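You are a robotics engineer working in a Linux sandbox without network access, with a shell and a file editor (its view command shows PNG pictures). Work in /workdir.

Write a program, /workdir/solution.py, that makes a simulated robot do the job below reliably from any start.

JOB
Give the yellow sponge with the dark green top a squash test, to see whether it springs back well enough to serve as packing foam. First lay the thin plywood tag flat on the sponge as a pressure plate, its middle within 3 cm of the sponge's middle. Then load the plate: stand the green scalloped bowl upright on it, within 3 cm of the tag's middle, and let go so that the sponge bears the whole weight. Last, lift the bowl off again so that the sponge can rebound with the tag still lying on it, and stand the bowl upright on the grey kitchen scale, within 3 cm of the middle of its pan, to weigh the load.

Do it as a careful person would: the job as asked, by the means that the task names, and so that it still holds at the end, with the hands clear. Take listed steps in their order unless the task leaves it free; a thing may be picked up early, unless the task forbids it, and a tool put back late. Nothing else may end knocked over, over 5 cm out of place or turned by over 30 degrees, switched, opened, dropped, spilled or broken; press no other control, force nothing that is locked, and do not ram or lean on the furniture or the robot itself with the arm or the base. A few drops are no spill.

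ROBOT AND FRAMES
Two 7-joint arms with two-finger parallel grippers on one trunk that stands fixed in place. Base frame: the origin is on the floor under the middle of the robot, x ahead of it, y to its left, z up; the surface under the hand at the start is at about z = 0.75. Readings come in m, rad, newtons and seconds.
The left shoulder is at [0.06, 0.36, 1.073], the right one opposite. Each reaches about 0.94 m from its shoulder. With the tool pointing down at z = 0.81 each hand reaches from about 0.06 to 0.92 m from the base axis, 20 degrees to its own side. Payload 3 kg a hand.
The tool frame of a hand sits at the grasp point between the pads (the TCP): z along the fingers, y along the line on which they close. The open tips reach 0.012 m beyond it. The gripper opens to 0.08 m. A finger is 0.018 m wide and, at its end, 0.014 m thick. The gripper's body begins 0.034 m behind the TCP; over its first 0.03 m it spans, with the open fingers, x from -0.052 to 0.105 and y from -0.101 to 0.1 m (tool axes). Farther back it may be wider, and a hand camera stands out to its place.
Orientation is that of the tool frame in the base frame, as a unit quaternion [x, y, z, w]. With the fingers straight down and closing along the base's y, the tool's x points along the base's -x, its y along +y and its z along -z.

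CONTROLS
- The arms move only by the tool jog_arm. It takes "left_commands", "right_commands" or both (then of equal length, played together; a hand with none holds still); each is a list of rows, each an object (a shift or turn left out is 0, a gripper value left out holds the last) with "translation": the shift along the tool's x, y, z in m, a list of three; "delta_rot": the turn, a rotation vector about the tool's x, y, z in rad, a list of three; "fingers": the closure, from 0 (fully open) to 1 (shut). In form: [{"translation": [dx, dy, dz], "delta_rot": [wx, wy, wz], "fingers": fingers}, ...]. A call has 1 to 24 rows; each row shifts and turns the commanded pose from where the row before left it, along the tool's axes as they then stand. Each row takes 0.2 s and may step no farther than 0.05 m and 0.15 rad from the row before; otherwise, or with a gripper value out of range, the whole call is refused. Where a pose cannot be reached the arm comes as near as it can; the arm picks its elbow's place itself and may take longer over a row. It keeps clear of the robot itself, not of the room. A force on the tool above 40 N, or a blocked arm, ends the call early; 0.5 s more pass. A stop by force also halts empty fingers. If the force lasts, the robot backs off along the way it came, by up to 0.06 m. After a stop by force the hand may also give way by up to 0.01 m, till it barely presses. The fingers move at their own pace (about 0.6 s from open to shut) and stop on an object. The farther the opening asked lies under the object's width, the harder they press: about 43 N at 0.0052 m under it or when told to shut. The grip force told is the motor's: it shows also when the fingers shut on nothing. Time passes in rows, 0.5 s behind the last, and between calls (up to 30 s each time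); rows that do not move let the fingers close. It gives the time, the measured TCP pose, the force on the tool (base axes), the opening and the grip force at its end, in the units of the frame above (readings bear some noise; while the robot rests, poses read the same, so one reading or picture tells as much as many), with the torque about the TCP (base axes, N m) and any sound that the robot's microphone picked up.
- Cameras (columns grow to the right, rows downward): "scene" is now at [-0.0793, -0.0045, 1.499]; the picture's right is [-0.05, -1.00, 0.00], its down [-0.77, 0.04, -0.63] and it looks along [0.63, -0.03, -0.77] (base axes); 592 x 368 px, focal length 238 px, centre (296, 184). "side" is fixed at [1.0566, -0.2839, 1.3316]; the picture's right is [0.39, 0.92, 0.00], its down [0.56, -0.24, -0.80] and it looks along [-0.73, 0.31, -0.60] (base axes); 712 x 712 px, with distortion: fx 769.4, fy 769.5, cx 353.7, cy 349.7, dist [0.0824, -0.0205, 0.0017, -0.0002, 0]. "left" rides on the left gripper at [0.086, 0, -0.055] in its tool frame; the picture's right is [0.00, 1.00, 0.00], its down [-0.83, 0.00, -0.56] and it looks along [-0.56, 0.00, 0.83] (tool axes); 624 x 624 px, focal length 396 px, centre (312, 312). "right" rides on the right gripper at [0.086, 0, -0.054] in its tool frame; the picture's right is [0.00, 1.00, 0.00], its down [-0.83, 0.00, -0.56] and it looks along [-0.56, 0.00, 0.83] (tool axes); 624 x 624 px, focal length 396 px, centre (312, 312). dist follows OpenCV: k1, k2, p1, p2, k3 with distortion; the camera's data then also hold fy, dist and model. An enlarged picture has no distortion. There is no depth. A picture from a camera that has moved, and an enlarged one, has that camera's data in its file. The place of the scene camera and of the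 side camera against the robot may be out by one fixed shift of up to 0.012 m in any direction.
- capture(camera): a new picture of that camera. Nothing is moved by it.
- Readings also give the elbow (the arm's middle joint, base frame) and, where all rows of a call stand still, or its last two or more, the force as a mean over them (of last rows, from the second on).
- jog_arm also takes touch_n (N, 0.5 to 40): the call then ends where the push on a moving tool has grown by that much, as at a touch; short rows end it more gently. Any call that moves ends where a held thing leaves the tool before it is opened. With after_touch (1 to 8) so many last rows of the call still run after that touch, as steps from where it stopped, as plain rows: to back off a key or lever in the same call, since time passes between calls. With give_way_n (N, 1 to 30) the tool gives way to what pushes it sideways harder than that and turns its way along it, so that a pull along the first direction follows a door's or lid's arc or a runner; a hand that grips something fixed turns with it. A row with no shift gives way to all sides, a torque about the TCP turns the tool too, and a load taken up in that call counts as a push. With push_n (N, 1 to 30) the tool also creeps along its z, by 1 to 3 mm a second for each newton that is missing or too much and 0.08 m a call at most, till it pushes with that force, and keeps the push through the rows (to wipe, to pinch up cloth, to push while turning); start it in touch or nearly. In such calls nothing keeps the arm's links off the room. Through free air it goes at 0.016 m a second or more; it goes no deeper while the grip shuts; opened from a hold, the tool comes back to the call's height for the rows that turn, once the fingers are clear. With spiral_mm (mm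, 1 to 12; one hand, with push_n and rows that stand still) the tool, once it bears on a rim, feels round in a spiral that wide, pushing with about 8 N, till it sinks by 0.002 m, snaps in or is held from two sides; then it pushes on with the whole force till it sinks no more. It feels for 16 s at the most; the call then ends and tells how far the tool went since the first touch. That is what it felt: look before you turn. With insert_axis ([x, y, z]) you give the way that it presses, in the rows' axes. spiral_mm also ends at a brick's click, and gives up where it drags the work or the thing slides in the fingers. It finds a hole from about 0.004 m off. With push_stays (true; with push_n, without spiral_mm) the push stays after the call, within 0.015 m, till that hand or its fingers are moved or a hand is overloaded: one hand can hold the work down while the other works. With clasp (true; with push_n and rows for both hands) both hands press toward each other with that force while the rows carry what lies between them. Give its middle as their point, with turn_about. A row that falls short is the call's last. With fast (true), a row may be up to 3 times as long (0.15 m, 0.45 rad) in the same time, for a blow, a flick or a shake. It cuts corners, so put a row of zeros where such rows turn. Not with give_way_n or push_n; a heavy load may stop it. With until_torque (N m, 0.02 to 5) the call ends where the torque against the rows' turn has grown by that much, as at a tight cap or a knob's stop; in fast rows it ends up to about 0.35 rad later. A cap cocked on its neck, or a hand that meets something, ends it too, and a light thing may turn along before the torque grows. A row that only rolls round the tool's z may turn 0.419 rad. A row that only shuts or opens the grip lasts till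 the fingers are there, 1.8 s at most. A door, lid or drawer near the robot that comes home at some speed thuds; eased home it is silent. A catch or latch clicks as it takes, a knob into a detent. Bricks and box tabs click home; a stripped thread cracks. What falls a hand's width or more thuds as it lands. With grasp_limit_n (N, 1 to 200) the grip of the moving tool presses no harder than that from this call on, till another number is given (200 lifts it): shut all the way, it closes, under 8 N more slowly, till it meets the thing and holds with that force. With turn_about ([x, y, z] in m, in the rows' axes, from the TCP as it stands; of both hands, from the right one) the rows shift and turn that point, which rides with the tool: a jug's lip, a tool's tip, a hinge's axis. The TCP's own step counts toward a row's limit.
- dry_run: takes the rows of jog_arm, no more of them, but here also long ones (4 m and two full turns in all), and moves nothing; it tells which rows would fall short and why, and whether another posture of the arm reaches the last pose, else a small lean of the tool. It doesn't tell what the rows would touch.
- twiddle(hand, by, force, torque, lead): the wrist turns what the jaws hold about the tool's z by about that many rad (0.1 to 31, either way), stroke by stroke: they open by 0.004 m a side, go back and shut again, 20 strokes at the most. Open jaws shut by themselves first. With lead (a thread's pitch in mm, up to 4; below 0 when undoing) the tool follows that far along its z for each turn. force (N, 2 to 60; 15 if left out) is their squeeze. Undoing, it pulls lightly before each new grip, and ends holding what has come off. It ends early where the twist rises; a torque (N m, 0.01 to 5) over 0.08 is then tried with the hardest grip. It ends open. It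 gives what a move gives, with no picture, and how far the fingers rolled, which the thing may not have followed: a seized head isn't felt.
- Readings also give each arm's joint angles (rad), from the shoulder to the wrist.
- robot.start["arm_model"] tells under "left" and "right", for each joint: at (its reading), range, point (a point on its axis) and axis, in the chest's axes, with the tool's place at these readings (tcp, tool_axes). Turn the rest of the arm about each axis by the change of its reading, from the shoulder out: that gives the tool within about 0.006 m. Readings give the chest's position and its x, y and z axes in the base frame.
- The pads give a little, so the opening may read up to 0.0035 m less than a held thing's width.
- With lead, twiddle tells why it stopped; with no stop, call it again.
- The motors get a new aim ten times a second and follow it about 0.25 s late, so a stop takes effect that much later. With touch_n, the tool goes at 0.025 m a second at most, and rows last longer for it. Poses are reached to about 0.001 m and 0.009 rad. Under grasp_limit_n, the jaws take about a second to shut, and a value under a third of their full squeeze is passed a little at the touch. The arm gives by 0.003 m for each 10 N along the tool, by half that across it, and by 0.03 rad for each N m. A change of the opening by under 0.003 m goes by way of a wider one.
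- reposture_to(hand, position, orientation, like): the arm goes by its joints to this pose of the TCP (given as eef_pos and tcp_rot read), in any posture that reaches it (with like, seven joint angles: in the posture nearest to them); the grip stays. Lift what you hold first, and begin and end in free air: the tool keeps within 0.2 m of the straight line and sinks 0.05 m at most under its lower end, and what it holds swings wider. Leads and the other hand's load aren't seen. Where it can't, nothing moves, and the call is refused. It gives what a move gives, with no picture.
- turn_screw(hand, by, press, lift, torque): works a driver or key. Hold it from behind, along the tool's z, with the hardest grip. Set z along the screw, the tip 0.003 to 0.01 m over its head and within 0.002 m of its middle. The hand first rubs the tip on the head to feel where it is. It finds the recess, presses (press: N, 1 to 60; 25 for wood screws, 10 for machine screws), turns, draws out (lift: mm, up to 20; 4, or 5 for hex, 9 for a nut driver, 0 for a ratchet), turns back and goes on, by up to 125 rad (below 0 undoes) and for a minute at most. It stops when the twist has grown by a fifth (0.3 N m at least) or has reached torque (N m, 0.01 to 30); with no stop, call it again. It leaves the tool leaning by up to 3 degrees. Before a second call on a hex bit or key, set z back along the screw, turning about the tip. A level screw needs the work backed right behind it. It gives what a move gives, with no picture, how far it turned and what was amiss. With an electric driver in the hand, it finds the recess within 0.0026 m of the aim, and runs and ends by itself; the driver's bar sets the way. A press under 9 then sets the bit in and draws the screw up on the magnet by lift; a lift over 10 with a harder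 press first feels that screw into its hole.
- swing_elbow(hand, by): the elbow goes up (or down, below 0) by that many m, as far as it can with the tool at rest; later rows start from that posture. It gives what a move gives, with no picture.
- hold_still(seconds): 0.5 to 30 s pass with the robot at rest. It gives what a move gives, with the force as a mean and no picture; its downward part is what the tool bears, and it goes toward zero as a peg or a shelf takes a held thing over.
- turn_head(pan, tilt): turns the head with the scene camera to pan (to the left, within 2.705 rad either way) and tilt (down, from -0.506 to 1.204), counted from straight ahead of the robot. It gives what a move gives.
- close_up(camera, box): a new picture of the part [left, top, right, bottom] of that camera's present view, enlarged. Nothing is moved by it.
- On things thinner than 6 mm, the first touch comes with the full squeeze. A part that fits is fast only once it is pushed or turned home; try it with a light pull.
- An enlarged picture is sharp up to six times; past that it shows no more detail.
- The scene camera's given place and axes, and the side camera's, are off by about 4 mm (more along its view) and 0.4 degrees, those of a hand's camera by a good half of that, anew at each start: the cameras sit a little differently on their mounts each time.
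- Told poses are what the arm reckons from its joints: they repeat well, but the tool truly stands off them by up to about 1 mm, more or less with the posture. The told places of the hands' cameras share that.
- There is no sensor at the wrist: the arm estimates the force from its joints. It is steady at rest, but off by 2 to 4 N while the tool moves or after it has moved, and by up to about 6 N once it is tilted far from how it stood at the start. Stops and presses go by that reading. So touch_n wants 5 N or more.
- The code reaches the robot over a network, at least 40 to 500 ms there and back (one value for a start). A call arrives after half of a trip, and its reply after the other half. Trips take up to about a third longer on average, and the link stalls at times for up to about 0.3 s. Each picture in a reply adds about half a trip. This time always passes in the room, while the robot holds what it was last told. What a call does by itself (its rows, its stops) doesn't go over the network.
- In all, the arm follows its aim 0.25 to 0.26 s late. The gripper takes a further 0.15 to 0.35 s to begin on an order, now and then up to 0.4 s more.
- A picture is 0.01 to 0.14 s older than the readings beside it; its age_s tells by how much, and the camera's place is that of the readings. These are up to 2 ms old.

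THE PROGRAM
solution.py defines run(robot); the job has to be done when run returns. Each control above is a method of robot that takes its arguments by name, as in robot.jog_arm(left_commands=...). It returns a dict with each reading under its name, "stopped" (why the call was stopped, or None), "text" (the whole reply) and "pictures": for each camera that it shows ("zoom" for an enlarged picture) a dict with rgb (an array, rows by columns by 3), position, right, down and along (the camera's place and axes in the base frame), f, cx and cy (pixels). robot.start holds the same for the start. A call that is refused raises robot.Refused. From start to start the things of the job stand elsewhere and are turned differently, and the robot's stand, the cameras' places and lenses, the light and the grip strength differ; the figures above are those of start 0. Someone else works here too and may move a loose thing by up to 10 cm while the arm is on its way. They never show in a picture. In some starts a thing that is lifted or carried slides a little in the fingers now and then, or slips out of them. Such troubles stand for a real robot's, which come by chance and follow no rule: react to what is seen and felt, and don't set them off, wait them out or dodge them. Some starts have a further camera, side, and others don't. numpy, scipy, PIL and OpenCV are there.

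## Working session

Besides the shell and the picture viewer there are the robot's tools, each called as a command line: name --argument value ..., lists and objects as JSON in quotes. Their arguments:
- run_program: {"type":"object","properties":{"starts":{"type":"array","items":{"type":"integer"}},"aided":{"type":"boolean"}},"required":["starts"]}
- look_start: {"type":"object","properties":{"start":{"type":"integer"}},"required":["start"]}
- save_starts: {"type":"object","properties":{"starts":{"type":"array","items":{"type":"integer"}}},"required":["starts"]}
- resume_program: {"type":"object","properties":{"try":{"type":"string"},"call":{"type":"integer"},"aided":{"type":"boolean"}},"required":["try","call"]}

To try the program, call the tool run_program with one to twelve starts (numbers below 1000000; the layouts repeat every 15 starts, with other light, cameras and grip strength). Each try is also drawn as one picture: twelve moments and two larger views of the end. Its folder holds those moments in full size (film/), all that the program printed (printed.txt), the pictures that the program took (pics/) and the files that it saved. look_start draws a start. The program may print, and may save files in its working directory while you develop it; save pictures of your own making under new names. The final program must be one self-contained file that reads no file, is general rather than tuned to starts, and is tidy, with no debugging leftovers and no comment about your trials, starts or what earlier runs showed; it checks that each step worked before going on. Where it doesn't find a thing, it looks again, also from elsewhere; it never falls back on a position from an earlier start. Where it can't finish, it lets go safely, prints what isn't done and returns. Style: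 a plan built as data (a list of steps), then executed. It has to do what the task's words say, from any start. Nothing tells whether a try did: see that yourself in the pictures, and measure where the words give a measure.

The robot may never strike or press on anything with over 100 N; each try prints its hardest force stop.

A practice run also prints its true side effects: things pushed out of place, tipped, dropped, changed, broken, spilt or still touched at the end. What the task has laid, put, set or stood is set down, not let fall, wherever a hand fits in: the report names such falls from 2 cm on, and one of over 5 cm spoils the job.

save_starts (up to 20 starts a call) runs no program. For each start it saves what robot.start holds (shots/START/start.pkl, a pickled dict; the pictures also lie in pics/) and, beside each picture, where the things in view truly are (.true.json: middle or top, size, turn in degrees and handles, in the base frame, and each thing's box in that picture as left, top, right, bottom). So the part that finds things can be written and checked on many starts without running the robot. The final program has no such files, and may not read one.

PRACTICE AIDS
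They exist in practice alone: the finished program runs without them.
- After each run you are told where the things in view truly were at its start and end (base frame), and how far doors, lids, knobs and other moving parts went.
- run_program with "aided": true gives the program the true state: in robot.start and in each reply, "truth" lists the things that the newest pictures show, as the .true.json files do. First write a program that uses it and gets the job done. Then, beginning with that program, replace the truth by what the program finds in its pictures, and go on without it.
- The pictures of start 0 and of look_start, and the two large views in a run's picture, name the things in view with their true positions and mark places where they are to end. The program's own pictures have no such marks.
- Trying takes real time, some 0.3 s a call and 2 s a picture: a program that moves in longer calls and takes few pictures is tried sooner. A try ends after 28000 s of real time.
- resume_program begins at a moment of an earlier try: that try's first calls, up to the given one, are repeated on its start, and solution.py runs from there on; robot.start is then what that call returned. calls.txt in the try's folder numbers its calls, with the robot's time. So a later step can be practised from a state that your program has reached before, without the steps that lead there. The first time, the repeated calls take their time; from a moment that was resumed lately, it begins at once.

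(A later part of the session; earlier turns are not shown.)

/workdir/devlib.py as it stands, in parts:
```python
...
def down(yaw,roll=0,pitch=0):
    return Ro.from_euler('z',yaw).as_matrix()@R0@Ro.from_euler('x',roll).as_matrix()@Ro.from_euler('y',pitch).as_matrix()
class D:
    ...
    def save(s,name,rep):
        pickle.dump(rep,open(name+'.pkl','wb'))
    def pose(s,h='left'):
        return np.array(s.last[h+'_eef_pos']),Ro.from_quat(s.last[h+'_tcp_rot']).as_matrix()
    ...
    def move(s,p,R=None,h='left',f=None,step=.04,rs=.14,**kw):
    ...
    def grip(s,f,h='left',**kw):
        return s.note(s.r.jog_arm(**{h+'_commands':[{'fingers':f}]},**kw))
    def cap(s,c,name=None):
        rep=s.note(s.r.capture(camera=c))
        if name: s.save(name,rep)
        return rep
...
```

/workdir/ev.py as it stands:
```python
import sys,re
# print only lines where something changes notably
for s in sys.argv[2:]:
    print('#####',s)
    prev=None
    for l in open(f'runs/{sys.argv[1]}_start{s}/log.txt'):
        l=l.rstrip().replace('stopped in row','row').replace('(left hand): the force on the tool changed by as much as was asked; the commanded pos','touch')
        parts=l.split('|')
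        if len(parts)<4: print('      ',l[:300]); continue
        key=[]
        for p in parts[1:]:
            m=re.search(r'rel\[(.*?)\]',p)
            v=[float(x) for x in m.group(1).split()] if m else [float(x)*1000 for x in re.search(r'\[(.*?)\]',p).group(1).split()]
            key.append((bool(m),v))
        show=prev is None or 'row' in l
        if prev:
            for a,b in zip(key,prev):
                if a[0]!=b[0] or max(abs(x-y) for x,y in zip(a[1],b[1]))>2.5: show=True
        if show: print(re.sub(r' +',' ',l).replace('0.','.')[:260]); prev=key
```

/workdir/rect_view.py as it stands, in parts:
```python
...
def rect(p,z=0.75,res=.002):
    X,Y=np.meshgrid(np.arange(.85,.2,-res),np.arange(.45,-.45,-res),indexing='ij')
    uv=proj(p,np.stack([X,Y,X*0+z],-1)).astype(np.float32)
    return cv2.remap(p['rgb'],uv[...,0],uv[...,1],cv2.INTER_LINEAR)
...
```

```bash
cd /workdir; python3 ev.py 006 2 4 6 11 13 | grep -v 'row [0-9]* (left hand): the force on the tool changed' | cut -c1-200 | grep -v '^ t=' | sed 's/gap=/g/; s/| onge/|S/; s/| bowl/|B/; s/| tag/|T/' | head -70; cp solution.py rough.py
cat > solution.py <<'E'
import sys; sys.path.insert(0,'/workdir')
import os, numpy as np
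from devlib import *
def run(robot):
    d=D(robot); f=open('log.txt','w')
    TAG='plywood gift tag'
    T=lambda n: np.array(d.T[n]['centre'])
    d.cap('scene')
    R=down(-np.pi/2)
    t=T(TAG); d.move([t[0],t[1],0.9],R,f=0); d.cap('left')
    for press,F in [(0,20),(0,8),(0,200),(0.0015,20),(0.0015,8),(0.0015,200),(0,20),(0.0015,20)]:
        t=T(TAG); d.move([t[0],t[1],0.770],R,f=0.15); d.move([t[0],t[1],0.757],R,step=0.002,touch_n=6)
        z0=d.pose()[0][2]
        if press: d.move(d.pose()[0]-[0,0,press],R)
        fz=d.last['left_wrist_force'][2]
        d.grip(1.0,grasp_limit_n=F); p,_=d.pose()
        o=f'press {press} F {F} z0 {z0} z {p[2]} fz {fz} {d.last["left_wrist_force"][2]} gap {d.last["left_finger_gap"]} {d.last["left_gripper_force"]}:'
        d.move([p[0],p[1],0.80],R,step=0.01); t0=d.last['time_s']
        for i in range(8):
            d.move([p[0]+0.0,p[1]+0.02*(i%2),0.80],R,step=0.01)
            q,Rq=d.pose(); o+=f' {((T(TAG)-q)@Rq)[2]*1000:.1f}'
            if d.last['left_finger_gap']<0.044: o+=f' LOST {d.last["time_s"]-t0:.1f}'; break
        else:
            d.move([p[0],p[1],0.764],R,step=0.01)
        d.grip(0.15); d.move([p[0],p[1],0.80],R)
        f.write(o+'\n'); f.flush()
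E
```

```text
##### 2
tag_above t= 6.8 p=[.524 .049 .8 ] g.0799 Fz=.9 |T [.56 .053 .751] 92.0 0 |B [.623 .219 .775] 18.0 0 |S [.376 .085 .766]
tag_pre t= 6.8 p=[.524 .049 .8 ] g.0799 Fz=.9 |T [.572 .055 .751] 93.0 0 |B [.623 .219 .775] 18.0 0 |S [.376 .085 .766]
tag_pre t= 8.3 p=[.573 .056 .9 ] g.0799 Fz=-.4 |T [.58 .056 .751] 93.0 0 |B [.623 .219 .775] 18.0 0 |S [.376 .085 .766]
tag_pre t= 12.4 p=[.58 .056 .762] g.0799 Fz=1.2 |T [.58 .056 .751] 93.0 0 |B [.623 .219 .775] 18.0 0 |S [.376 .085 .766] row 6 (left hand): the force on the tool passed its limit at 40 N
       row 6 (left hand): the force on the tool passed its limit at 40 N (the readings are from after the stop); the commanded pose is now the measured one['stopped', 'text', 'time_s', 'chest position
tag_pre t= 14.5 p=[.58 .056 .762] g.0473 Fz=.3 |T [.58 .056 .752] 91.0 0 rel[ . . 1.] |B [.623 .219 .775] 18.0 0 |S [.376 .085 .766]
tag_over t= 22.0 p=[.375 .084 .81 ] g.0473 Fz=.2 |T [.375 .084 .799] 91.0 0 rel[-. -. 11.] |B [.623 .219 .775] 18.0 0 |S [.376 .085 .766] rel[ 1. 1. 44.]
tag_over2 t= 27.1 p=[.377 .084 .793] g.0682 Fz=1.0 |T [.373 .085 .785] 93.0 4 |B [.623 .219 .775] 18.0 0 |S [.374 .086 .768]
tag_over2 t= 29.1 p=[.376 .085 .931] g.0682 Fz=-.8 |T [.363 .085 .784] 96.0 0 |B [.623 .219 .775] 18.0 0 |S [.363 .087 .766]
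bowl_pre t= 37.8 p=[.644 .256 .793] g.0034 Fz=.6 |T [.363 .085 .784] 96.0 0 |B [.621 .219 .775] 17.0 1 rel[ 2. -39. 27.] |S [.363 .087 .766]
bowl_over t= 45.6 p=[.384 .122 .844] g.0034 Fz=-2.2 |T [.363 .085 .784] 96.0 0 rel[ 1. -3. 68.] |B [.362 .085 .826] 17.0 0 rel[ 2. -39. 27.] |S [.363 .087 .766]
bowl_over2 t= 5.6 p=[.384 .123 .827] g.0324 Fz=.0 |T [.363 .084 .783] 96.0 0 |B [.361 .084 .81 ] 16.0 0 |S [.363 .087 .766]
bowl_pre t= 62.1 p=[.382 .122 .827] g.0034 Fz=-.1 |T [.363 .084 .784] 96.0 0 rel[ -1. -33. 51.] |B [.361 .084 .81 ] 17.0 0 rel[ . -39. 25.] |S [.363 .087 .766] rel[ -. -27. 68.]
lift t= 63.6 p=[.382 .122 .849] g.0034 Fz=-1.6 |T [.363 .084 .784] 96.0 0 |B [.361 .083 .832] 17.0 1 rel[ . -4. 25.] |S [.363 .087 .766]
bowl_over2 t= 75.3 p=[ .639 -.063 .81 ] g.0324 Fz=.5 |T [.363 .084 .784] 96.0 0 |B [ .618 -.101 .793] 17.0 0 |S [.363 .087 .766]
##### 4
tag_above t= 6.6 p=[ .469 -.002 .8 ] g.0800 Fz=-.4 |T [ .491 -.001 .751] 9.0 0 |B [.601 .213 .775] 102.0 0 |S [ .333 -.056 .766]
tag_pre t= 6.6 p=[ .469 -.002 .8 ] g.0800 Fz=-.4 |T [ .506 -.001 .752] 92.0 0 |B [.601 .213 .775] 102.0 0 |S [ .333 -.056 .766]
tag_pre t= 8.0 p=[ .505 -. .9 ] g.0800 Fz=-.4 |T [.565 .002 .751] 9.0 0 |B [.601 .213 .775] 102.0 0 |S [ .333 -.056 .766]
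tag_pre t= 14.5 p=[.565 .002 .763] g.0470 Fz=-.7 |T [.564 .002 .752] 9.0 0 rel[-. -1. 11.] |B [.601 .213 .775] 102.0 0 |S [ .333 -.056 .766]
tag_over t= 21.6 p=[ .334 -.056 .81 ] g.0470 Fz=-.5 |T [ .333 -.056 .799] 9.0 0 rel[ . -1. 11.] |B [.601 .213 .775] 102.0 0 |S [ .333 -.056 .766] rel[ . -1. 44.]
tag_over2 t= 26.7 p=[ .333 -.056 .794] g.0678 Fz=-.2 |T [ .334 -.057 .784] 9.0 1 |B [.601 .213 .775] 102.0 0 |S [ .334 -.056 .766]
tag_over2 t= 29.0 p=[ .333 -.056 .93 ] g.0682 Fz=.4 |T [ .341 -.055 .784] 91.0 0 |B [.601 .213 .775] 102.0 0 |S [ .342 -.053 .766]
bowl_pre t= 37.7 p=[.621 .251 .792] g.0042 Fz=1.2 |T [ .341 -.055 .784] 91.0 0 |B [.601 .212 .775] 103.0 0 rel[ -2. -39. 26.] |S [ .342 -.053 .766]
bowl_over t= 45.9 p=[ .362 -.017 .844] g.0042 Fz=.7 |T [ .341 -.055 .784] 91.0 0 rel[ 1. -3. 67.] |B [ .343 -.056 .826] 103.0 0 rel[ -1. -39. 26.] |S [ .342 -.053 .766]
bowl_over2 t= 5.7 p=[ .363 -.018 .827] g.0323 Fz=1.2 |T [ .342 -.055 .783] 91.0 0 |B [ .343 -.056 .81 ] 103.0 0 |S [ .342 -.053 .766]
bowl_pre t= 62.4 p=[ .364 -.018 .828] g.0038 Fz=-.4 |T [ .342 -.056 .783] 92.0 0 rel[ . -34. 53.] |B [ .344 -.056 .81 ] 104.0 0 rel[ -1. -38. 26.] |S [ .342 -.054 .766] rel[ 1. -28. 69.]
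lift t= 63.7 p=[ .363 -.018 .848] g.0038 Fz=-1.7 |T [ .342 -.056 .784] 92.0 0 |B [ .344 -.057 .83 ] 104.0 0 rel[ -2. -39. 27.] |S [ .342 -.053 .766]
bowl_over2 t= 74.1 p=[ .588 -.113 .811] g.0320 Fz=1.4 |T [ .342 -.056 .784] 92.0 0 |B [ .569 -.152 .793] 104.0 0 |S [ .342 -.053 .766]
##### 6
tag_pre t= 15.5 p=[ .495 -.009 .763] g.0471 Fz=.2 |T [ .495 -.009 .752] 9.0 0 rel[-. . 11.] |B [.606 .15 .775] -117.0 0 |S [ .359 -.106 .766]
tag_over t= 25.5 p=[ .359 -.108 .81 ] g.0471 Fz=1.0 |T [ .359 -.107 .799] 9.0 1 rel[ 1. -. 11.] |B [.606 .15 .775] -117.0 0 |S [ .359 -.106 .766] rel[ 2. -. 44.]
tag_over2 t= 31.6 p=[ .359 -.105 .794] g.0679 Fz=1.3 |T [ .353 -.105 .784] 87.0 2 |B [.606 .15 .775] -117.0 0 |S [ .34 -.106 .767]
bowl_pre t= 45.3 p=[.626 .188 .794] g.0056 Fz=.6 |T [ .353 -.105 .784] 87.0 0 |B [.606 .15 .775] -118.0 0 rel[ -. -38. 27.] |S [ .339 -.106 .766]
bowl_over t= 57.3 p=[ .374 -.067 .843] g.0056 Fz=.4 |T [ .353 -.105 .784] 87.0 0 rel[ . -3. 67.] |B [ .353 -.106 .824] -118.0 0 rel[ -. -39. 28.] |S [ .339 -.106 .766]
bowl_over2 t= 63.4 p=[ .374 -.067 .828] g.0316 Fz=1.8 |T [ .353 -.105 .783] 87.0 1 |B [ .354 -.106 .81 ] -117.0 1 |S [ .339 -.106 .766]
bowl_pre t= 78.8 p=[ .374 -.068 .828] g.0056 Fz=1.4 |T [ .353 -.106 .783] 87.0 0 rel[ . -33. 53.] |B [ .354 -.106 .809] -118.0 0 rel[ -. -38. 28.] |S [ .339 -.106 .766]
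lift t= 8.9 p=[ .374 -.068 .848] g.0056 Fz=-2.6 |T [ .353 -.105 .784] 87.0 0 |B [ .354 -.106 .829] -118.0 1 rel[ -. -39. 27.] |S [ .339 -.106 .766]
bowl_over2 t= 95.5 p=[ .589 -.162 .812] g.0316 Fz=1.5 |T [ .353 -.105 .784] 87.0 0 |B [ .568 -.201 .793] -118.0 0 |S [ .339 -.106 .766]
##### 11
tag_pre t= 9.7 p=[.336 .13 .762] g.0800 Fz=.8 |T [.336 .13 .751] 9.0 0 |B [.573 .135 .775] -78.0 0 |S [ .381 -.14 .766] row 7 (left hand): the force on the tool passed its limit at 40 N 
       row 7 (left hand): the force on the tool passed its limit at 40 N (the readings are from after the stop); the commanded pose is now the measured one['stopped', 'text', 'time_s', 'chest position
tag_pre t= 12.0 p=[.336 .13 .762] g.0472 Fz=.3 |T [.337 .13 .752] 9.0 0 rel[ . 1. 11.] |B [.573 .135 .775] -78.0 0 |S [ .381 -.14 .766]
tag_over t= 2.2 p=[ .381 -.14 .811] g.0472 Fz=.1 |T [ .381 -.14 .8 ] 9.0 0 rel[-. -. 11.] |B [.573 .135 .775] -78.0 0 |S [ .381 -.14 .766] rel[-. -. 45.]
tag_over2 t= 25.2 p=[ .381 -.14 .794] g.0679 Fz=1.9 |T [ .381 -.14 .784] 9.0 0 |B [.573 .135 .775] -78.0 0 |S [ .382 -.14 .766]
bowl_pre t= 35.8 p=[.594 .173 .793] g.0035 Fz=-.3 |T [ .381 -.14 .784] 91.0 0 |B [.575 .133 .775] -74.0 1 rel[ -3. -39. 27.] |S [ .382 -.14 .766]
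lift t= 37.4 p=[.593 .172 .813] g.0031 Fz=-.7 |T [ .381 -.14 .784] 91.0 0 |B [.574 .131 .786] -74.0 1 rel[ -3. -39. 36.] |S [ .382 -.14 .766]
bowl_over t= 44.3 p=[ .401 -.102 .844] g.0031 Fz=1.2 |T [ .381 -.14 .784] 91.0 0 rel[ -. -3. 68.] |B [ .382 -.143 .818] -74.0 1 rel[ -3. -39. 35.] |S [ .382 -.14 .766]
bowl_over2 t= 48.6 p=[ .401 -.103 .833] g.0324 Fz=.3 |T [ .381 -.142 .783] 9.0 0 |B [ .381 -.145 .81 ] -74.0 0 |S [ .382 -.14 .766]
bowl_pre t= 6.6 p=[ .401 -.106 .828] g.0035 Fz=-.4 |T [ .38 -.142 .784] 9.0 0 rel[ 2. -32. 52.] |B [ .381 -.145 .81 ] -74.0 1 rel[ -1. -39. 27.] |S [ .382 -.14 .766] rel[ 1. -25. 69.]
lift t= 62.1 p=[ .402 -.108 .848] g.0035 Fz=-1.1 |T [ .38 -.142 .784] 9.0 0 |B [ .381 -.147 .83 ] -74.0 1 rel[ -1. -4. 27.] |S [ .382 -.14 .766]
bowl_over2 t= 73.1 p=[ .639 -.112 .811] g.0324 Fz=2.1 |T [ .38 -.142 .784] 9.0 0 |B [ .619 -.151 .793] -74.0 0 |S [ .382 -.14 .766]
##### 13
tag_pre t= 15.7 p=[.486 .07 .762] g.0470 Fz=-.1 |T [.487 .07 .752] 9.0 0 rel[ . 1. 1.] |B [.656 .207 .775] -139.0 0 |S [.388 .009 .766]
carry t= 22.7 p=[.396 .012 .876] g.0294 Fz=-.9 |T [.406 .02 .784] 92.0 0 |B [.656 .207 .775] -139.0 0 |S [.388 .009 .766] row 3 (left hand): the held thing left the tool; the commanded p
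       row 3 (left hand): the held thing left the tool; the commanded pose is now the measured one['stopped', 'text', 'time_s', 'chest position', 'chest axes', 'head pan, tilt', 'row 3 (left hand)', '
tag_pre t= 28.8 p=[.406 .019 .776] g.0801 Fz=14.6 |T [.4 .019 .787] 93.0 8 |B [.656 .207 .775] -139.0 0 |S [.387 .009 .766]
tag_pre t= 33.3 p=[.406 .019 .777] g.0479 Fz=12.9 |T [.406 .02 .783] 92.0 1 rel[ 1. . -6.] |B [.656 .207 .775] -139.0 0 |S [.393 .009 .764] rel[-1. -13. 13.]
lift t= 34.7 p=[.406 .02 .786] g.0476 Fz=3.0 |T [.407 .021 .793] 92.0 1 rel[ 1. 1. -7.] |B [.656 .207 .775] -139.0 0 |S [.397 .009 .767] rel[-11. -9. 19.]
lift t= 36.4 p=[.405 .019 .849] g.0476 Fz=-.4 |T [.406 .02 .856] 92.0 1 rel[ 1. 1. -7.] |B [.656 .207 .775] -139.0 0 |S [.397 .009 .766]
tag_over t= 41.6 p=[.397 .009 .81 ] g.0476 Fz=-.1 |T [.397 .011 .817] 92.0 1 rel[ 2. . -7.] |B [.656 .207 .775] -139.0 0 |S [.397 .009 .766] rel[ . -. 44.]
tag_over2 t= 45.9 p=[.398 .009 .791] g.0476 Fz=3.8 |T [.398 .01 .797] 92.0 1 rel[ 1. . -6.] |B [.656 .207 .775] -139.0 0 |S [.397 .009 .766] rel[ . -1. 25.]
tag_over2 t= 48.2 p=[.398 .009 .792] g.0675 Fz=.4 |T [.398 .01 .784] 92.0 0 |B [.656 .207 .775] -139.0 0 |S [.397 .009 .766]
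bowl_pre t= 61.9 p=[.677 .246 .794] g.0042 Fz=-.5 |T [.398 .011 .784] 91.0 0 |B [.658 .207 .775] -137.0 1 rel[ -2. -38. 27.] |S [.397 .009 .766]
bowl_over t= 72.4 p=[.419 .049 .843] g.0042 Fz=-2.5 |T [.398 .011 .784] 91.0 0 rel[ 1. -3. 67.] |B [.401 .009 .824] -137.0 0 rel[ -3. -39. 28.] |S [.397 .009 .766]
bowl_over2 t= 78.6 p=[.418 .049 .826] g.0322 Fz=-.3 |T [.397 .009 .783] 91.0 0 |B [.4 .008 .81 ] -137.0 0 |S [.397 .009 .766]
bowl_pre t= 93.0 p=[.42 .046 .828] g.0034 Fz=-.1 |T [.397 .009 .784] 92.0 1 rel[ 3. -33. 52.] |B [.401 .007 .81 ] -134.0 1 rel[ -2. -39. 27.] |S [.397 .009 .766]
lift t= 95.2 p=[.421 .046 .848] g.0034 Fz=-2.8 |T [.397 .009 .784] 92.0 0 |B [.401 .007 .83 ] -134.0 1 rel[ -1. -39. 26.] |S [.397 .009 .766]
bowl_over2 t= 109.7 p=[ .689 -.062 .81 ] g.0322 Fz=-.2 |T [.397 .009 .784] 92.0 0 |B [ .669 -.101 .793] -133.0 0 |S [.397 .009 .766]
```

run_program --starts '[9,7]' --aided true

```text
start 9: the program ran to its end; ended at 174 s after 127 calls; force stops 2, the hardest at 40 N; side effects: none; picture: runs/007_start9/film.png
truly, at the start (base frame, m): plywood gift tag middle [0.347, 0.015, 0.751], turned 90.0 degrees; sponge middle [0.393, -0.148, 0.766]; green scalloped bowl middle [0.553, 0.218, 0.775], turned 5.0 degrees; kitchen scale pan top [0.618, -0.15, 0.768], turned -90.0 degrees; glue remover spray trigger middle [0.344, -0.33, 0.93], turned to -0.0 degrees (shut 0.0, open 20.0); glue remover spray middle [0.37, -0.315, 0.862], turned 30.0 degrees; kitchen scale tare button middle [0.514, -0.205, 0.769], slid to -0.0 (shut 0.0, open 0.002); measuring jug middle [0.65, -0.39, 0.822], turned -70.0 degrees; kitchen scale middle [0.6, -0.15, 0.759], turned -90.0 degrees; pink bead strand middle [0.573, 0.332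, 0.759]; ash gem box middle [0.661, 0.41, 0.769], turned 91.0 degrees; green bead strand middle [0.757, -0.199, 0.756]; findings chest middle [0.385, -0.61, 0.837], turned 90.0 degrees; rose pearl strand middle [0.814, 0.247, 0.759]; beaded wire bangle middle [0.6, -0.55, 0.753], turned 90.0 degrees; beaded wire bangle middle [0.43, 0.24, 0.753], turned 90.0 degrees
truly, at the end (base frame, m): plywood gift tag middle [0.344, 0.018, 0.751], turned 90.0 degrees; sponge middle [0.393, -0.148, 0.766]; green scalloped bowl middle [0.553, 0.218, 0.775], turned 5.0 degrees; kitchen scale pan top [0.618, -0.15, 0.768], turned -90.0 degrees; glue remover spray trigger middle [0.344, -0.33, 0.93], turned to -0.0 degrees (shut 0.0, open 20.0); glue remover spray middle [0.37, -0.315, 0.862], turned 30.0 degrees; kitchen scale tare button middle [0.514, -0.205, 0.769], slid to -0.0 (shut 0.0, open 0.002); beaded wire bangle middle [0.43, 0.24, 0.753], turned 90.0 degrees; measuring jug middle [0.65, -0.39, 0.822], turned -70.0 degrees; repairs drawer middle [0.389, -0.449, 0.772], slid to 0.0 (shut 0.0, open 0.11); kitchen scale middle [0.6, -0.15, 0.759], turned -90.0 degrees; green bead strand middle [0.757, -0.199, 0.756]; findings chest middle [0.385, -0.61, 0.837], turned 90.0 degrees; beaded wire bangle middle [0.6, -0.55, 0.753], turned 90.0 degrees; pink bead strand middle [0.573, 0.332, 0.759]; jewellery box lid middle [0.405, 0.41, 0.806], turned to -0.0 degrees (shut 0.0, open 100.0)
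truly, parts that move: glue remover spray trigger turns from 0 (shut) to 20 (open) degrees: -0 at the start, -0 to -0 on the way, -0 at the end; kitchen scale tare button slides from 0 (shut) to 2 (open) mm: -0 at the start, -0 to -0 on the way, -0 at the end; jewellery box lid turns from 0 (shut) to 100 (open) degrees: -0 at the start, -0 to -0 on the way, -0 at the end; repairs drawer slides from 0 (shut) to 110 (open) mm: 0 at the start, 0 to 0 on the way, 0 at the end

start 7: the program ran to its end; ended at 138 s after 113 calls; force stops 2, the hardest at 40 N; side effects: none; picture: runs/007_start7/film.png
truly, at the start (base frame, m): plywood gift tag middle [0.37, -0.05, 0.751], turned 90.0 degrees; sponge middle [0.57, 0.091, 0.766]; green scalloped bowl middle [0.665, 0.268, 0.775], turned -108.0 degrees; kitchen scale pan top [0.618, -0.1, 0.768], turned -90.0 degrees; kitchen scale middle [0.6, -0.1, 0.759], turned -90.0 degrees; kitchen scale tare button middle [0.514, -0.155, 0.769], slid to -0.0 (shut 0.0, open 0.002); measuring jug middle [0.65, -0.34, 0.822], turned -70.0 degrees; glue remover spray trigger middle [0.344, -0.28, 0.93], turned to -0.0 degrees (shut 0.0, open 20.0); green bead strand middle [0.746, -0.132, 0.758]; glue remover spray middle [0.37, -0.265, 0.862], turned 30.0 degrees; green bead strand middle [0.757, -0.149, 0.756]; peach bead strand middle [0.756, -0.052, 0.759]; peach bead strand middle [0.758, -0.041, 0.757]; pink bead strand middle [0.573, 0.382, 0.759]; peach bead strand middle [0.763, -0.035, 0.757]; peach bead strand middle [0.772, -0.03, 0.757]
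truly, at the end (base frame, m): plywood gift tag middle [0.367, -0.049, 0.751], turned 90.0 degrees; sponge middle [0.57, 0.091, 0.766]; green scalloped bowl middle [0.665, 0.268, 0.775], turned -108.0 degrees; kitchen scale pan top [0.618, -0.1, 0.768], turned -90.0 degrees; kitchen scale tare button middle [0.514, -0.155, 0.769], slid to -0.0 (shut 0.0, open 0.002); glue remover spray middle [0.37, -0.265, 0.862], turned 30.0 degrees; kitchen scale middle [0.6, -0.1, 0.759], turned -90.0 degrees; glue remover spray trigger middle [0.344, -0.28, 0.93], turned to -0.0 degrees (shut 0.0, open 20.0); measuring jug middle [0.65, -0.34, 0.822], turned -70.0 degrees; green bead strand middle [0.746, -0.132, 0.758]; green bead strand middle [0.757, -0.149, 0.756]; peach bead strand middle [0.756, -0.052, 0.759]; peach bead strand middle [0.758, -0.041, 0.757]; peach bead strand middle [0.763, -0.035, 0.757]; peach bead strand middle [0.772, -0.03, 0.757]; beaded wire bangle middle [0.43, 0.29, 0.753], turned 90.0 degrees
truly, parts that move: kitchen scale tare button slides from 0 (shut) to 2 (open) mm: -0 at the start, -0 to -0 on the way, -0 at the end; glue remover spray trigger turns from 0 (shut) to 20 (open) degrees: -0 at the start, -0 to -0 on the way, -0 at the end; toggles drawer slides from 0 (shut) to 110 (open) mm: 0 at the start, 0 to 0 on the way, 0 at the end; repairs drawer slides from 0 (shut) to 110 (open) mm: 0 at the start, 0 to 0 on the way, 0 at the end
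```

```bash
cd /workdir; cat runs/007_start*/log.txt
```

```text
press 0 F 20 z0 0.7626 z 0.7626 fz 0.7 0.2 gap 0.0471 18.4: 11.5 11.2 49.0 LOST 3.3
press 0 F 8 z0 0.7627 z 0.7627 fz 0.1 -0.5 gap 0.0473 9.0: 10.6 10.8 11.6 11.0 11.2 11.3 10.6 11.0
press 0 F 200 z0 0.7627 z 0.7632 fz 0.5 0.6 gap 0.0469 32.8: 11.1 11.7 11.5 11.7 11.6 11.0 11.6 11.4
press 0.0015 F 20 z0 0.7626 z 0.7625 fz 2.4 5.4 gap 0.0471 19.3: 48.5 LOST 0.8
press 0.0015 F 8 z0 0.7626 z 0.7626 fz 3.0 0.2 gap 0.0561 0.0: 49.6 49.3 48.5 49.0 49.3 49.6 48.6 48.7
press 0.0015 F 200 z0 0.7627 z 0.7626 fz 6.1 4.3 gap 0.0469 32.8: 10.7 11.0 11.2 11.3 11.5 10.6 10.6 10.9
press 0 F 20 z0 0.7627 z 0.7627 fz 0.8 -0.2 gap 0.0471 19.1: 10.8 11.6 11.6 11.2 11.4 11.4 11.0 11.2
press 0.0015 F 20 z0 0.7626 z 0.7626 fz 2.8 0.5 gap 0.0559 0.0: 48.9 49.5 49.0 49.3 48.5 48.8 48.9 49.4
press 0 F 20 z0 0.7626 z 0.7626 fz 1.0 -0.2 gap 0.047 18.6: 10.8 11.1 10.9 11.3 11.4 11.0 11.0 11.1
press 0 F 8 z0 0.7627 z 0.7627 fz 0.3 0.2 gap 0.0475 5.3: 11.5 11.7 11.4 11.4 11.1 10.7 11.3 11.0
press 0 F 200 z0 0.7627 z 0.7627 fz 1.0 0.5 gap 0.0467 37.5: 10.7 11.0 11.2 11.2 11.4 11.6 11.2 11.1
press 0.0015 F 20 z0 0.7629 z 0.7628 fz 3.8 0.6 gap 0.058 0.6: 48.7 49.2 48.7 49.3 49.5 48.7 48.8 49.1
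press 0.0015 F 8 z0 0.7626 z 0.7626 fz 3.6 -0.1 gap 0.0665 0.0: 49.0 48.3 49.2 49.4 48.5 49.6 48.5 49.2
press 0.0015 F 200 z0 0.7628 z 0.7629 fz 3.2 6.1 gap 0.0467 37.5: 11.3 11.6 10.5 11.3 11.5 10.8 10.8 11.2
press 0 F 20 z0 0.7627 z 0.7628 fz 0.2 -0.1 gap 0.047 17.5: 10.6 11.3 11.7 11.1 11.6 11.5 11.4 11.1
press 0.0015 F 20 z0 0.7625 z 0.7624 fz 3.5 2.2 gap 0.047 17.5: 11.5 11.5 11.0 11.6 11.3 11.1 11.6 11.0
```

```bash
cd /workdir && ls && cat devlib.py && cat rect_view.py && cat mont.py && cat summ.py
```

```text
__pycache__
devlib.py
ev.py
mont.py
pics
rect_view.py
rough.py
runs
shots
solution.py
start0
summ.py
v
import numpy as np, pickle, os
from scipy.spatial.transform import Rotation as Ro
R0=np.diag([-1.,1,-1])
def down(yaw,roll=0,pitch=0):
    return Ro.from_euler('z',yaw).as_matrix()@R0@Ro.from_euler('x',roll).as_matrix()@Ro.from_euler('y',pitch).as_matrix()
class D:
    def __init__(s,robot):
        s.r=robot; s.last=robot.start; s.n=0; s.T={}
        s.note(robot.start)
    def note(s,rep,tag=''):
        if 'left_eef_pos' in rep: s.last=rep
        for t in rep.get('truth',[]) or []: s.T[t['name']]=t
        s.n+=1
        return rep
    def save(s,name,rep):
        pickle.dump(rep,open(name+'.pkl','wb'))
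    def pose(s,h='left'):
        return np.array(s.last[h+'_eef_pos']),Ro.from_quat(s.last[h+'_tcp_rot']).as_matrix()
    def show(s,lab,h='left'):
        l=s.last
        p,R=s.pose(h)
        print(lab,'t',l['time_s'],p,'z',R[:,2].round(3),'y',R[:,1].round(3),'F',l[h+'_wrist_force'],'T',l[h+'_ft_torque'],'gap',l[h+'_finger_gap'],l[h+'_gripper_force'],'stop',l['stopped'],list(l.get('pictures',{})))
    def move(s,p,R=None,h='left',f=None,step=.04,rs=.14,**kw):
        p0,Ra=s.pose(h); R=Ra if R is None else R; p=np.array(p,float)
        rv=Ro.from_matrix(Ra.T@R).as_rotvec()
        n=int(max(1,np.ceil(np.linalg.norm(p-p0)/step),np.ceil(np.linalg.norm(rv)/rs)))
        rows=[]
        for i in range(n):
            Ri=Ra@Ro.from_rotvec(rv*i/n).as_matrix()
            row={'translation':(Ri.T@(p-p0)/n).tolist(),'delta_rot':(rv/n).tolist()}
            if f is not None: row['fingers']=f
            rows.append(row)
        for i in range(0,n,24):
            rep=s.note(s.r.jog_arm(**{h+'_commands':rows[i:i+24]},**kw))
            if rep['stopped']: break
        return rep
    def grip(s,f,h='left',**kw):
        return s.note(s.r.jog_arm(**{h+'_commands':[{'fingers':f}]},**kw))
    def cap(s,c,name=None):
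        rep=s.note(s.r.capture(camera=c))
        if name: s.save(name,rep)
        return rep
    def tr(s,*names):
        for n in names:
            for k,t in s.T.items():
                if k.endswith(n): print('   ',{a:b for a,b in t.items() if a!='box'})
import pickle,numpy as np,cv2,sys
from PIL import Image
def proj(p,P):
    d=np.array(P)-p['position']; z=d@p['along']
    return np.stack([p['cx']+p['f']*(d@p['right'])/z,p['cy']+p['f']*(d@p['down'])/z],-1)
def rect(p,z=0.75,res=.002):
    X,Y=np.meshgrid(np.arange(.85,.2,-res),np.arange(.45,-.45,-res),indexing='ij')
    uv=proj(p,np.stack([X,Y,X*0+z],-1)).astype(np.float32)
    return cv2.remap(p['rgb'],uv[...,0],uv[...,1],cv2.INTER_LINEAR)
if __name__=='__main__':
  ims=[]
  for i in [1,3,5,6,8,10]:
    for n in ['zoom','high']:
        r=pickle.load(open(f'runs/005_start{i}/{n}.pkl','rb'))
        ims.append(rect(list(r['pictures'].values())[0]))
  Image.fromarray(np.vstack([np.hstack(ims[j:j+4]) for j in range(0,len(ims),4)])).save('v/m.png')
import sys,cv2,numpy as np,os
def mont(files,out,cols=3,w=600):
    ims=[]
    for f in files:
        im=cv2.imread(f); s=w/max(im.shape[:2]); im=cv2.resize(im,None,fx=s,fy=s,interpolation=cv2.INTER_AREA)
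        o=np.zeros((w,w,3),np.uint8); o[:im.shape[0],:im.shape[1]]=im[:w,:w]
        cv2.putText(o,os.path.basename(f)[:-4],(5,20),0,.6,(0,0,255),2); ims.append(o)
    while len(ims)%cols: ims.append(np.zeros((w,w,3),np.uint8))
    cv2.imwrite(out,np.vstack([np.hstack(ims[j:j+cols]) for j in range(0,len(ims),cols)]))
if __name__=='__main__':
    mont(sys.argv[4:],sys.argv[1],int(sys.argv[2]),int(sys.argv[3]))
import json,glob,pickle,sys,os
def truth(i):
    T={}
    for f in glob.glob(f'shots/{i}/pics/*.true.json'):
        for t in json.load(open(f))['things']:
            T.setdefault(t['name'],t)
    return T
if __name__=='__main__':
  for i in range(20):
    s=pickle.load(open(f'shots/{i}/start.pkl','rb'))
    T=truth(i)
    print('==',i,list(s['pictures']),s['left_eef_pos'],s['left_tcp_rot'],s['right_eef_pos'],s['right_tcp_rot'],s['head pan, tilt'],s['pictures']['scene']['position'],s['pictures']['scene']['f'],s['pictures']['scene']['rgb'].shape,s['pictures']['left']['f'],s['pictures']['left']['rgb'].shape,s['chest position'])
    for n,t in T.items():
        if 'bead' in n and 'bangle' not in n or 'trigger' in n: continue
        print('   ',n,t.get('centre',t.get('top')),t.get('size',t.get('corners')),t.get('yaw'),t.get('foot_top_z',t.get('top_z')))
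```

```bash
cd /workdir && cat rough.py && cat shots/0/pics/*scene.true.json | head -80; ls shots/0 shots/0/pics runs/005_start0 runs/006_start0
```

```text
import sys; sys.path.insert(0,'/workdir')
import os, numpy as np
from devlib import *
class L(D):
    f=None
    def note(s,rep,tag=''):
        D.note(s,rep)
        if L.f is None: L.f=open('log.txt','w')
        p,R=s.pose()
        o=f"{getattr(s,'lab',''):10s} t={s.last['time_s']:6.1f} p={p.round(3)} gap={s.last['left_finger_gap']:.4f} Fz={s.last['left_wrist_force'][2]} "
        for n in ['plywood gift tag','green scalloped bowl','sponge']:
            t=s.T.get(n)
            if t:
                c=np.array(t['centre']); o+=f"| {n[-4:]} {c} {t.get('yaw','')} {t.get('tilt','')} "
                if np.linalg.norm(c-p)<0.075 and s.last['left_gripper_force']>5: o+=f"rel{((c-p)@R*1000).round(0)} "
        o+=str(rep.get('stopped') or '')[:100]+str(rep.get('sound',''))
        for k in rep:
            if 'sound' in k or 'heard' in k: o+=f' {k}:{rep[k]}'
        if rep.get('stopped') and 'as much as was asked' not in rep['stopped']: o+='\n'+rep['stopped']+str([k for k in rep if not k.startswith(('left','right'))])
        L.f.write(o+'\n'); L.f.flush()
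        return rep
def run(robot):
    L.f=None
    d=L(robot)
    T=lambda n: np.array(d.T[n].get('centre',d.T[n].get('top')))
    TAG,BOWL='plywood gift tag','green scalloped bowl'
    k=[0]
    def cap(n):
        k[0]+=1; d.lab=n; d.cap('left',f'{k[0]:02d}_{n}')
    d.move([0.45,-0.48,1.13],down(0),h='right',step=0.045)
    d.cap('scene')
    R=down(-np.pi/2)
    for attempt in range(3):
        d.lab='totag'
        for _ in range(3):
            t=T(TAG); d.move([t[0],t[1],0.9],R,f=0); cap('tag_above')
            t=T(TAG); d.move([t[0],t[1],0.80],R); cap('tag_pre')
            if np.linalg.norm(T(TAG)-t)<0.005: break
        d.move([t[0],t[1],0.770],R); d.move([t[0],t[1],0.757],R,step=0.002,touch_n=6)
        d.grip(1.0,grasp_limit_n=20); p,_=d.pose()
        d.lab='lift'; d.move([p[0],p[1],0.79],R,step=0.01); d.move([p[0],p[1],0.85],R,step=0.02); cap('tag_held')
        if d.last['left_finger_gap']<0.04: continue
        s=T('sponge'); d.lab='carry'
        d.move((d.pose()[0]+[s[0],s[1],0.85])/2,R,step=0.025);d.move([s[0],s[1],0.88],R,step=0.025); cap('tag_over')
        if d.last['left_finger_gap']<0.04: continue
        s=T('sponge'); d.move([s[0],s[1],0.81],R,step=0.025); cap('tag_over2')
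        if d.last['left_finger_gap']<0.04: continue
        s=T('sponge'); d.move([s[0],s[1],0.790],R,step=0.0015,touch_n=5)
        d.grip(0.15); d.move([s[0],s[1],0.93],R,step=0.02); cap('tag_laid')
        break
    yaw=-0.5; R=down(yaw,0.21); o=np.array([-np.sin(yaw),np.cos(yaw),0])*0.0445+R[:,2]*0.007+[0,0,0.025]
    for leg,dest,zz in [(1,TAG,0.7855),(2,'kitchen scale pan',0.768)]:
      for attempt in range(3):
        d.lab='tobowl'
        for _ in range(3):
            b=T(BOWL); d.move(b+o-R[:,2]*0.13,R,f=0.55); cap('bowl_above')
            b=T(BOWL); d.move(b+o-R[:,2]*0.045,R); cap('bowl_pre')
            if np.linalg.norm(T(BOWL)-b)<0.005: break
        d.move(b+o,R,step=0.012,touch_n=8); d.grip(1.0,grasp_limit_n=200); cap('bowl_grip')
        d.lab='lift'; d.move(b+o+[0,0,0.02],R,step=0.01); p=b+o; p[2]=0.80+0.025+o[2]; d.move(p if leg==1 else p+[0,0,0.02],R,step=0.02); cap('bowl_held')
        if d.last['left_finger_gap']<0.002: continue
        s=T(dest); s[2]=0.84; d.lab='carry'; d.move((d.pose()[0]+s+o)/2,R,step=0.025); d.move(s+o+[0,0,0.03],R,step=0.025); cap('bowl_over')
        if d.last['left_finger_gap']<0.002: continue
        s=T(dest); s[2]=zz+0.025; d.move(s+o+[0,0,0.015],R,step=0.02); cap('bowl_over2')
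        if d.last['left_finger_gap']<0.002: continue
        d.move(s+o-[0,0,0.008],R,step=0.0015,touch_n=5); d.grip(0.6); d.move(d.pose()[0]-R[:,2]*0.13,R,step=0.02); cap('bowl_stood')
        d.note(robot.hold_still(seconds=2))
        break
{"time_s": 0.0, "things": [{"name": "plywood gift tag", "centre": [0.337, 0.135, 0.751], "size": [0.085, 0.048, 0.003], "yaw": 90.0, "tilt": 0, "foot_top_z": [0.75, 0.753], "box": [237, 223, 262, 237]}, {"name": "sponge", "centre": [0.413, -0.09, 0.766], "corners": [[0.364, -0.113, 0.753], [0.416, -0.144, 0.767], [0.462, -0.067, 0.779], [0.41, -0.036, 0.753]], "top_z": 0.782, "box": [297, 194, 327, 220]}, {"name": "green scalloped bowl", "centre": [0.571, 0.037, 0.775], "size": [0.096, 0.096, 0.05], "yaw": 13.0, "tilt": 0, "foot_top_z": [0.75, 0.8], "box": [265, 162, 289, 183]}, {"name": "kitchen scale pan", "top": [0.618, -0.15, 0.768], "size": [0.146, 0.14], "yaw": -90.0}, {"name": "glue remover spray trigger", "centre": [0.344, -0.33, 0.93], "handles": [[0.338, -0.334, 0.925]], "moves": "turns", "axis": [0.5, -0.87, 0.0], "pivot": [0.347, -0.328, 0.953], "now": -0.0, "shut_open": [0.0, 20.0], "box": [393, 189, 400, 199]}, {"name": "glue remover spray", "centre": [0.37, -0.315, 0.862], "size": [0.099, 0.052, 0.225], "yaw": 30.0, "tilt": 0, "foot_top_z": [0.75, 0.975], "box": [363, 169, 408, 224]}, {"name": "toggles drawer", "centre": [0.389, -0.449, 0.884], "handles": [[0.472, -0.449, 0.884]], "moves": "slides", "axis": [1.0, 0.0, 0.0], "now": 0.0, "shut_open": [0.0, 0.11]}, {"name": "pink bead strand", "centre": [0.573, 0.332, 0.759], "corners": [[0.554, 0.326, 0.759], [0.59, 0.32, 0.759], [0.601, 0.335, 0.759], [0.553, 0.359, 0.759]], "top_z": 0.759}, {"name": "beaded wire bangle", "centre": [0.43, 0.24, 0.753], "size": [0.076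, 0.076, 0.01], "yaw": 90.0, "tilt": 0, "foot_top_z": [0.749, 0.758], "box": [213, 201, 233, 217]}, {"name": "kitchen scale tare button", "centre": [0.514, -0.205, 0.769], "handles": [[0.514, -0.205, 0.771]], "moves": "slides", "axis": [0.0, 0.0, -1.0], "now": -0.0, "shut_open": [0.0, 0.002]}, {"name": "measuring jug", "centre": [0.65, -0.39, 0.822], "size": [0.173, 0.12, 0.145], "yaw": -70.0, "tilt": 0, "foot_top_z": [0.75, 0.895], "handles": [[0.678, -0.465, 0.83]], "box": [360, 128, 400, 171]}, {"name": "ash gem box", "centre": [0.661, 0.41, 0.769], "size": [0.214, 0.24, 0.038], "yaw": 91.0, "tilt": 0, "foot_top_z": [0.75, 0.788], "box": [154, 141, 220, 189]}, {"name": "kitchen scale", "centre": [0.6, -0.15, 0.759], "size": [0.17, 0.22, 0.018], "yaw": -90.0, "tilt": 0, "foot_top_z": [0.75, 0.768], "box": [301, 151, 346, 191]}, {"name": "gold heart bead", "centre": [0.755, 0.012, 0.756], "size": [0.006, 0.006, 0.003], "yaw": -100.0, "tilt": 0, "foot_top_z": [0.754, 0.757]}, {"name": "heart print bead", "centre": [0.812, 0.074, 0.756], "size": [0.007, 0.006, 0.004], "yaw": 60.0, "tilt": 0, "foot_top_z": [0.754, 0.758]}, {"name": "heart print bead", "centre": [0.807, 0.064, 0.756], "size": [0.007, 0.006, 0.004], "yaw": 120.0, "tilt": 0, "foot_top_z": [0.754, 0.758]}]}runs/005_start0:
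calls.txt
film
film.png
high.pkl
high2.pkl
pics
printed.txt
scale.pkl
scene.pkl
solution.py
zoom.pkl

runs/006_start0:
01_tag_above.pkl
02_tag_pre.pkl
03_tag_held.pkl
04_tag_over.pkl
05_tag_over2.pkl
06_tag_laid.pkl
07_bowl_above.pkl
08_bowl_pre.pkl
09_bowl_grip.pkl
10_bowl_held.pkl
11_bowl_over.pkl
12_bowl_over2.pkl
13_bowl_stood.pkl
14_bowl_above.pkl
15_bowl_pre.pkl
16_bowl_grip.pkl
17_bowl_held.pkl
18_bowl_over.pkl
19_bowl_over2.pkl
20_bowl_stood.pkl
calls.txt
film
film.png
log.txt
pics
printed.txt
solution.py

shots/0:
pics
start.pkl

shots/0/pics:
000_left.json
000_left.png
000_left.true.json
000_right.json
000_right.png
000_right.true.json
000_scene.json
000_scene.png
000_scene.true.json
000_side.json
000_side.png
000_side.true.json
```

```bash
cd /workdir && cat > v1.py <<'E'
from rect_view import *
ims=[]
for i in range(12):
    r=pickle.load(open(f'runs/005_start{i}/zoom.pkl','rb'))
    p=list(r['pictures'].values())[0]
    print(i,p['rgb'].shape,p['f'])
    ims.append(rect(p))
Image.fromarray(np.vstack([np.hstack(ims[j:j+4]) for j in range(0,len(ims),4)])).save('v/m.png')
E
python3 v1.py
```

```text
0 (368, 592, 3) 507.8
1 (368, 592, 3) 507.9
2 (368, 592, 3) 508.5
3 (368, 592, 3) 508.1
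4 (368, 592, 3) 507.4
5 (368, 592, 3) 508.7
6 (368, 592, 3) 508.2
7 (368, 592, 3) 508.7
8 (368, 592, 3) 509.3
9 (368, 592, 3) 508.6
10 (368, 592, 3) 507.2
11 (368, 592, 3) 507.6
```

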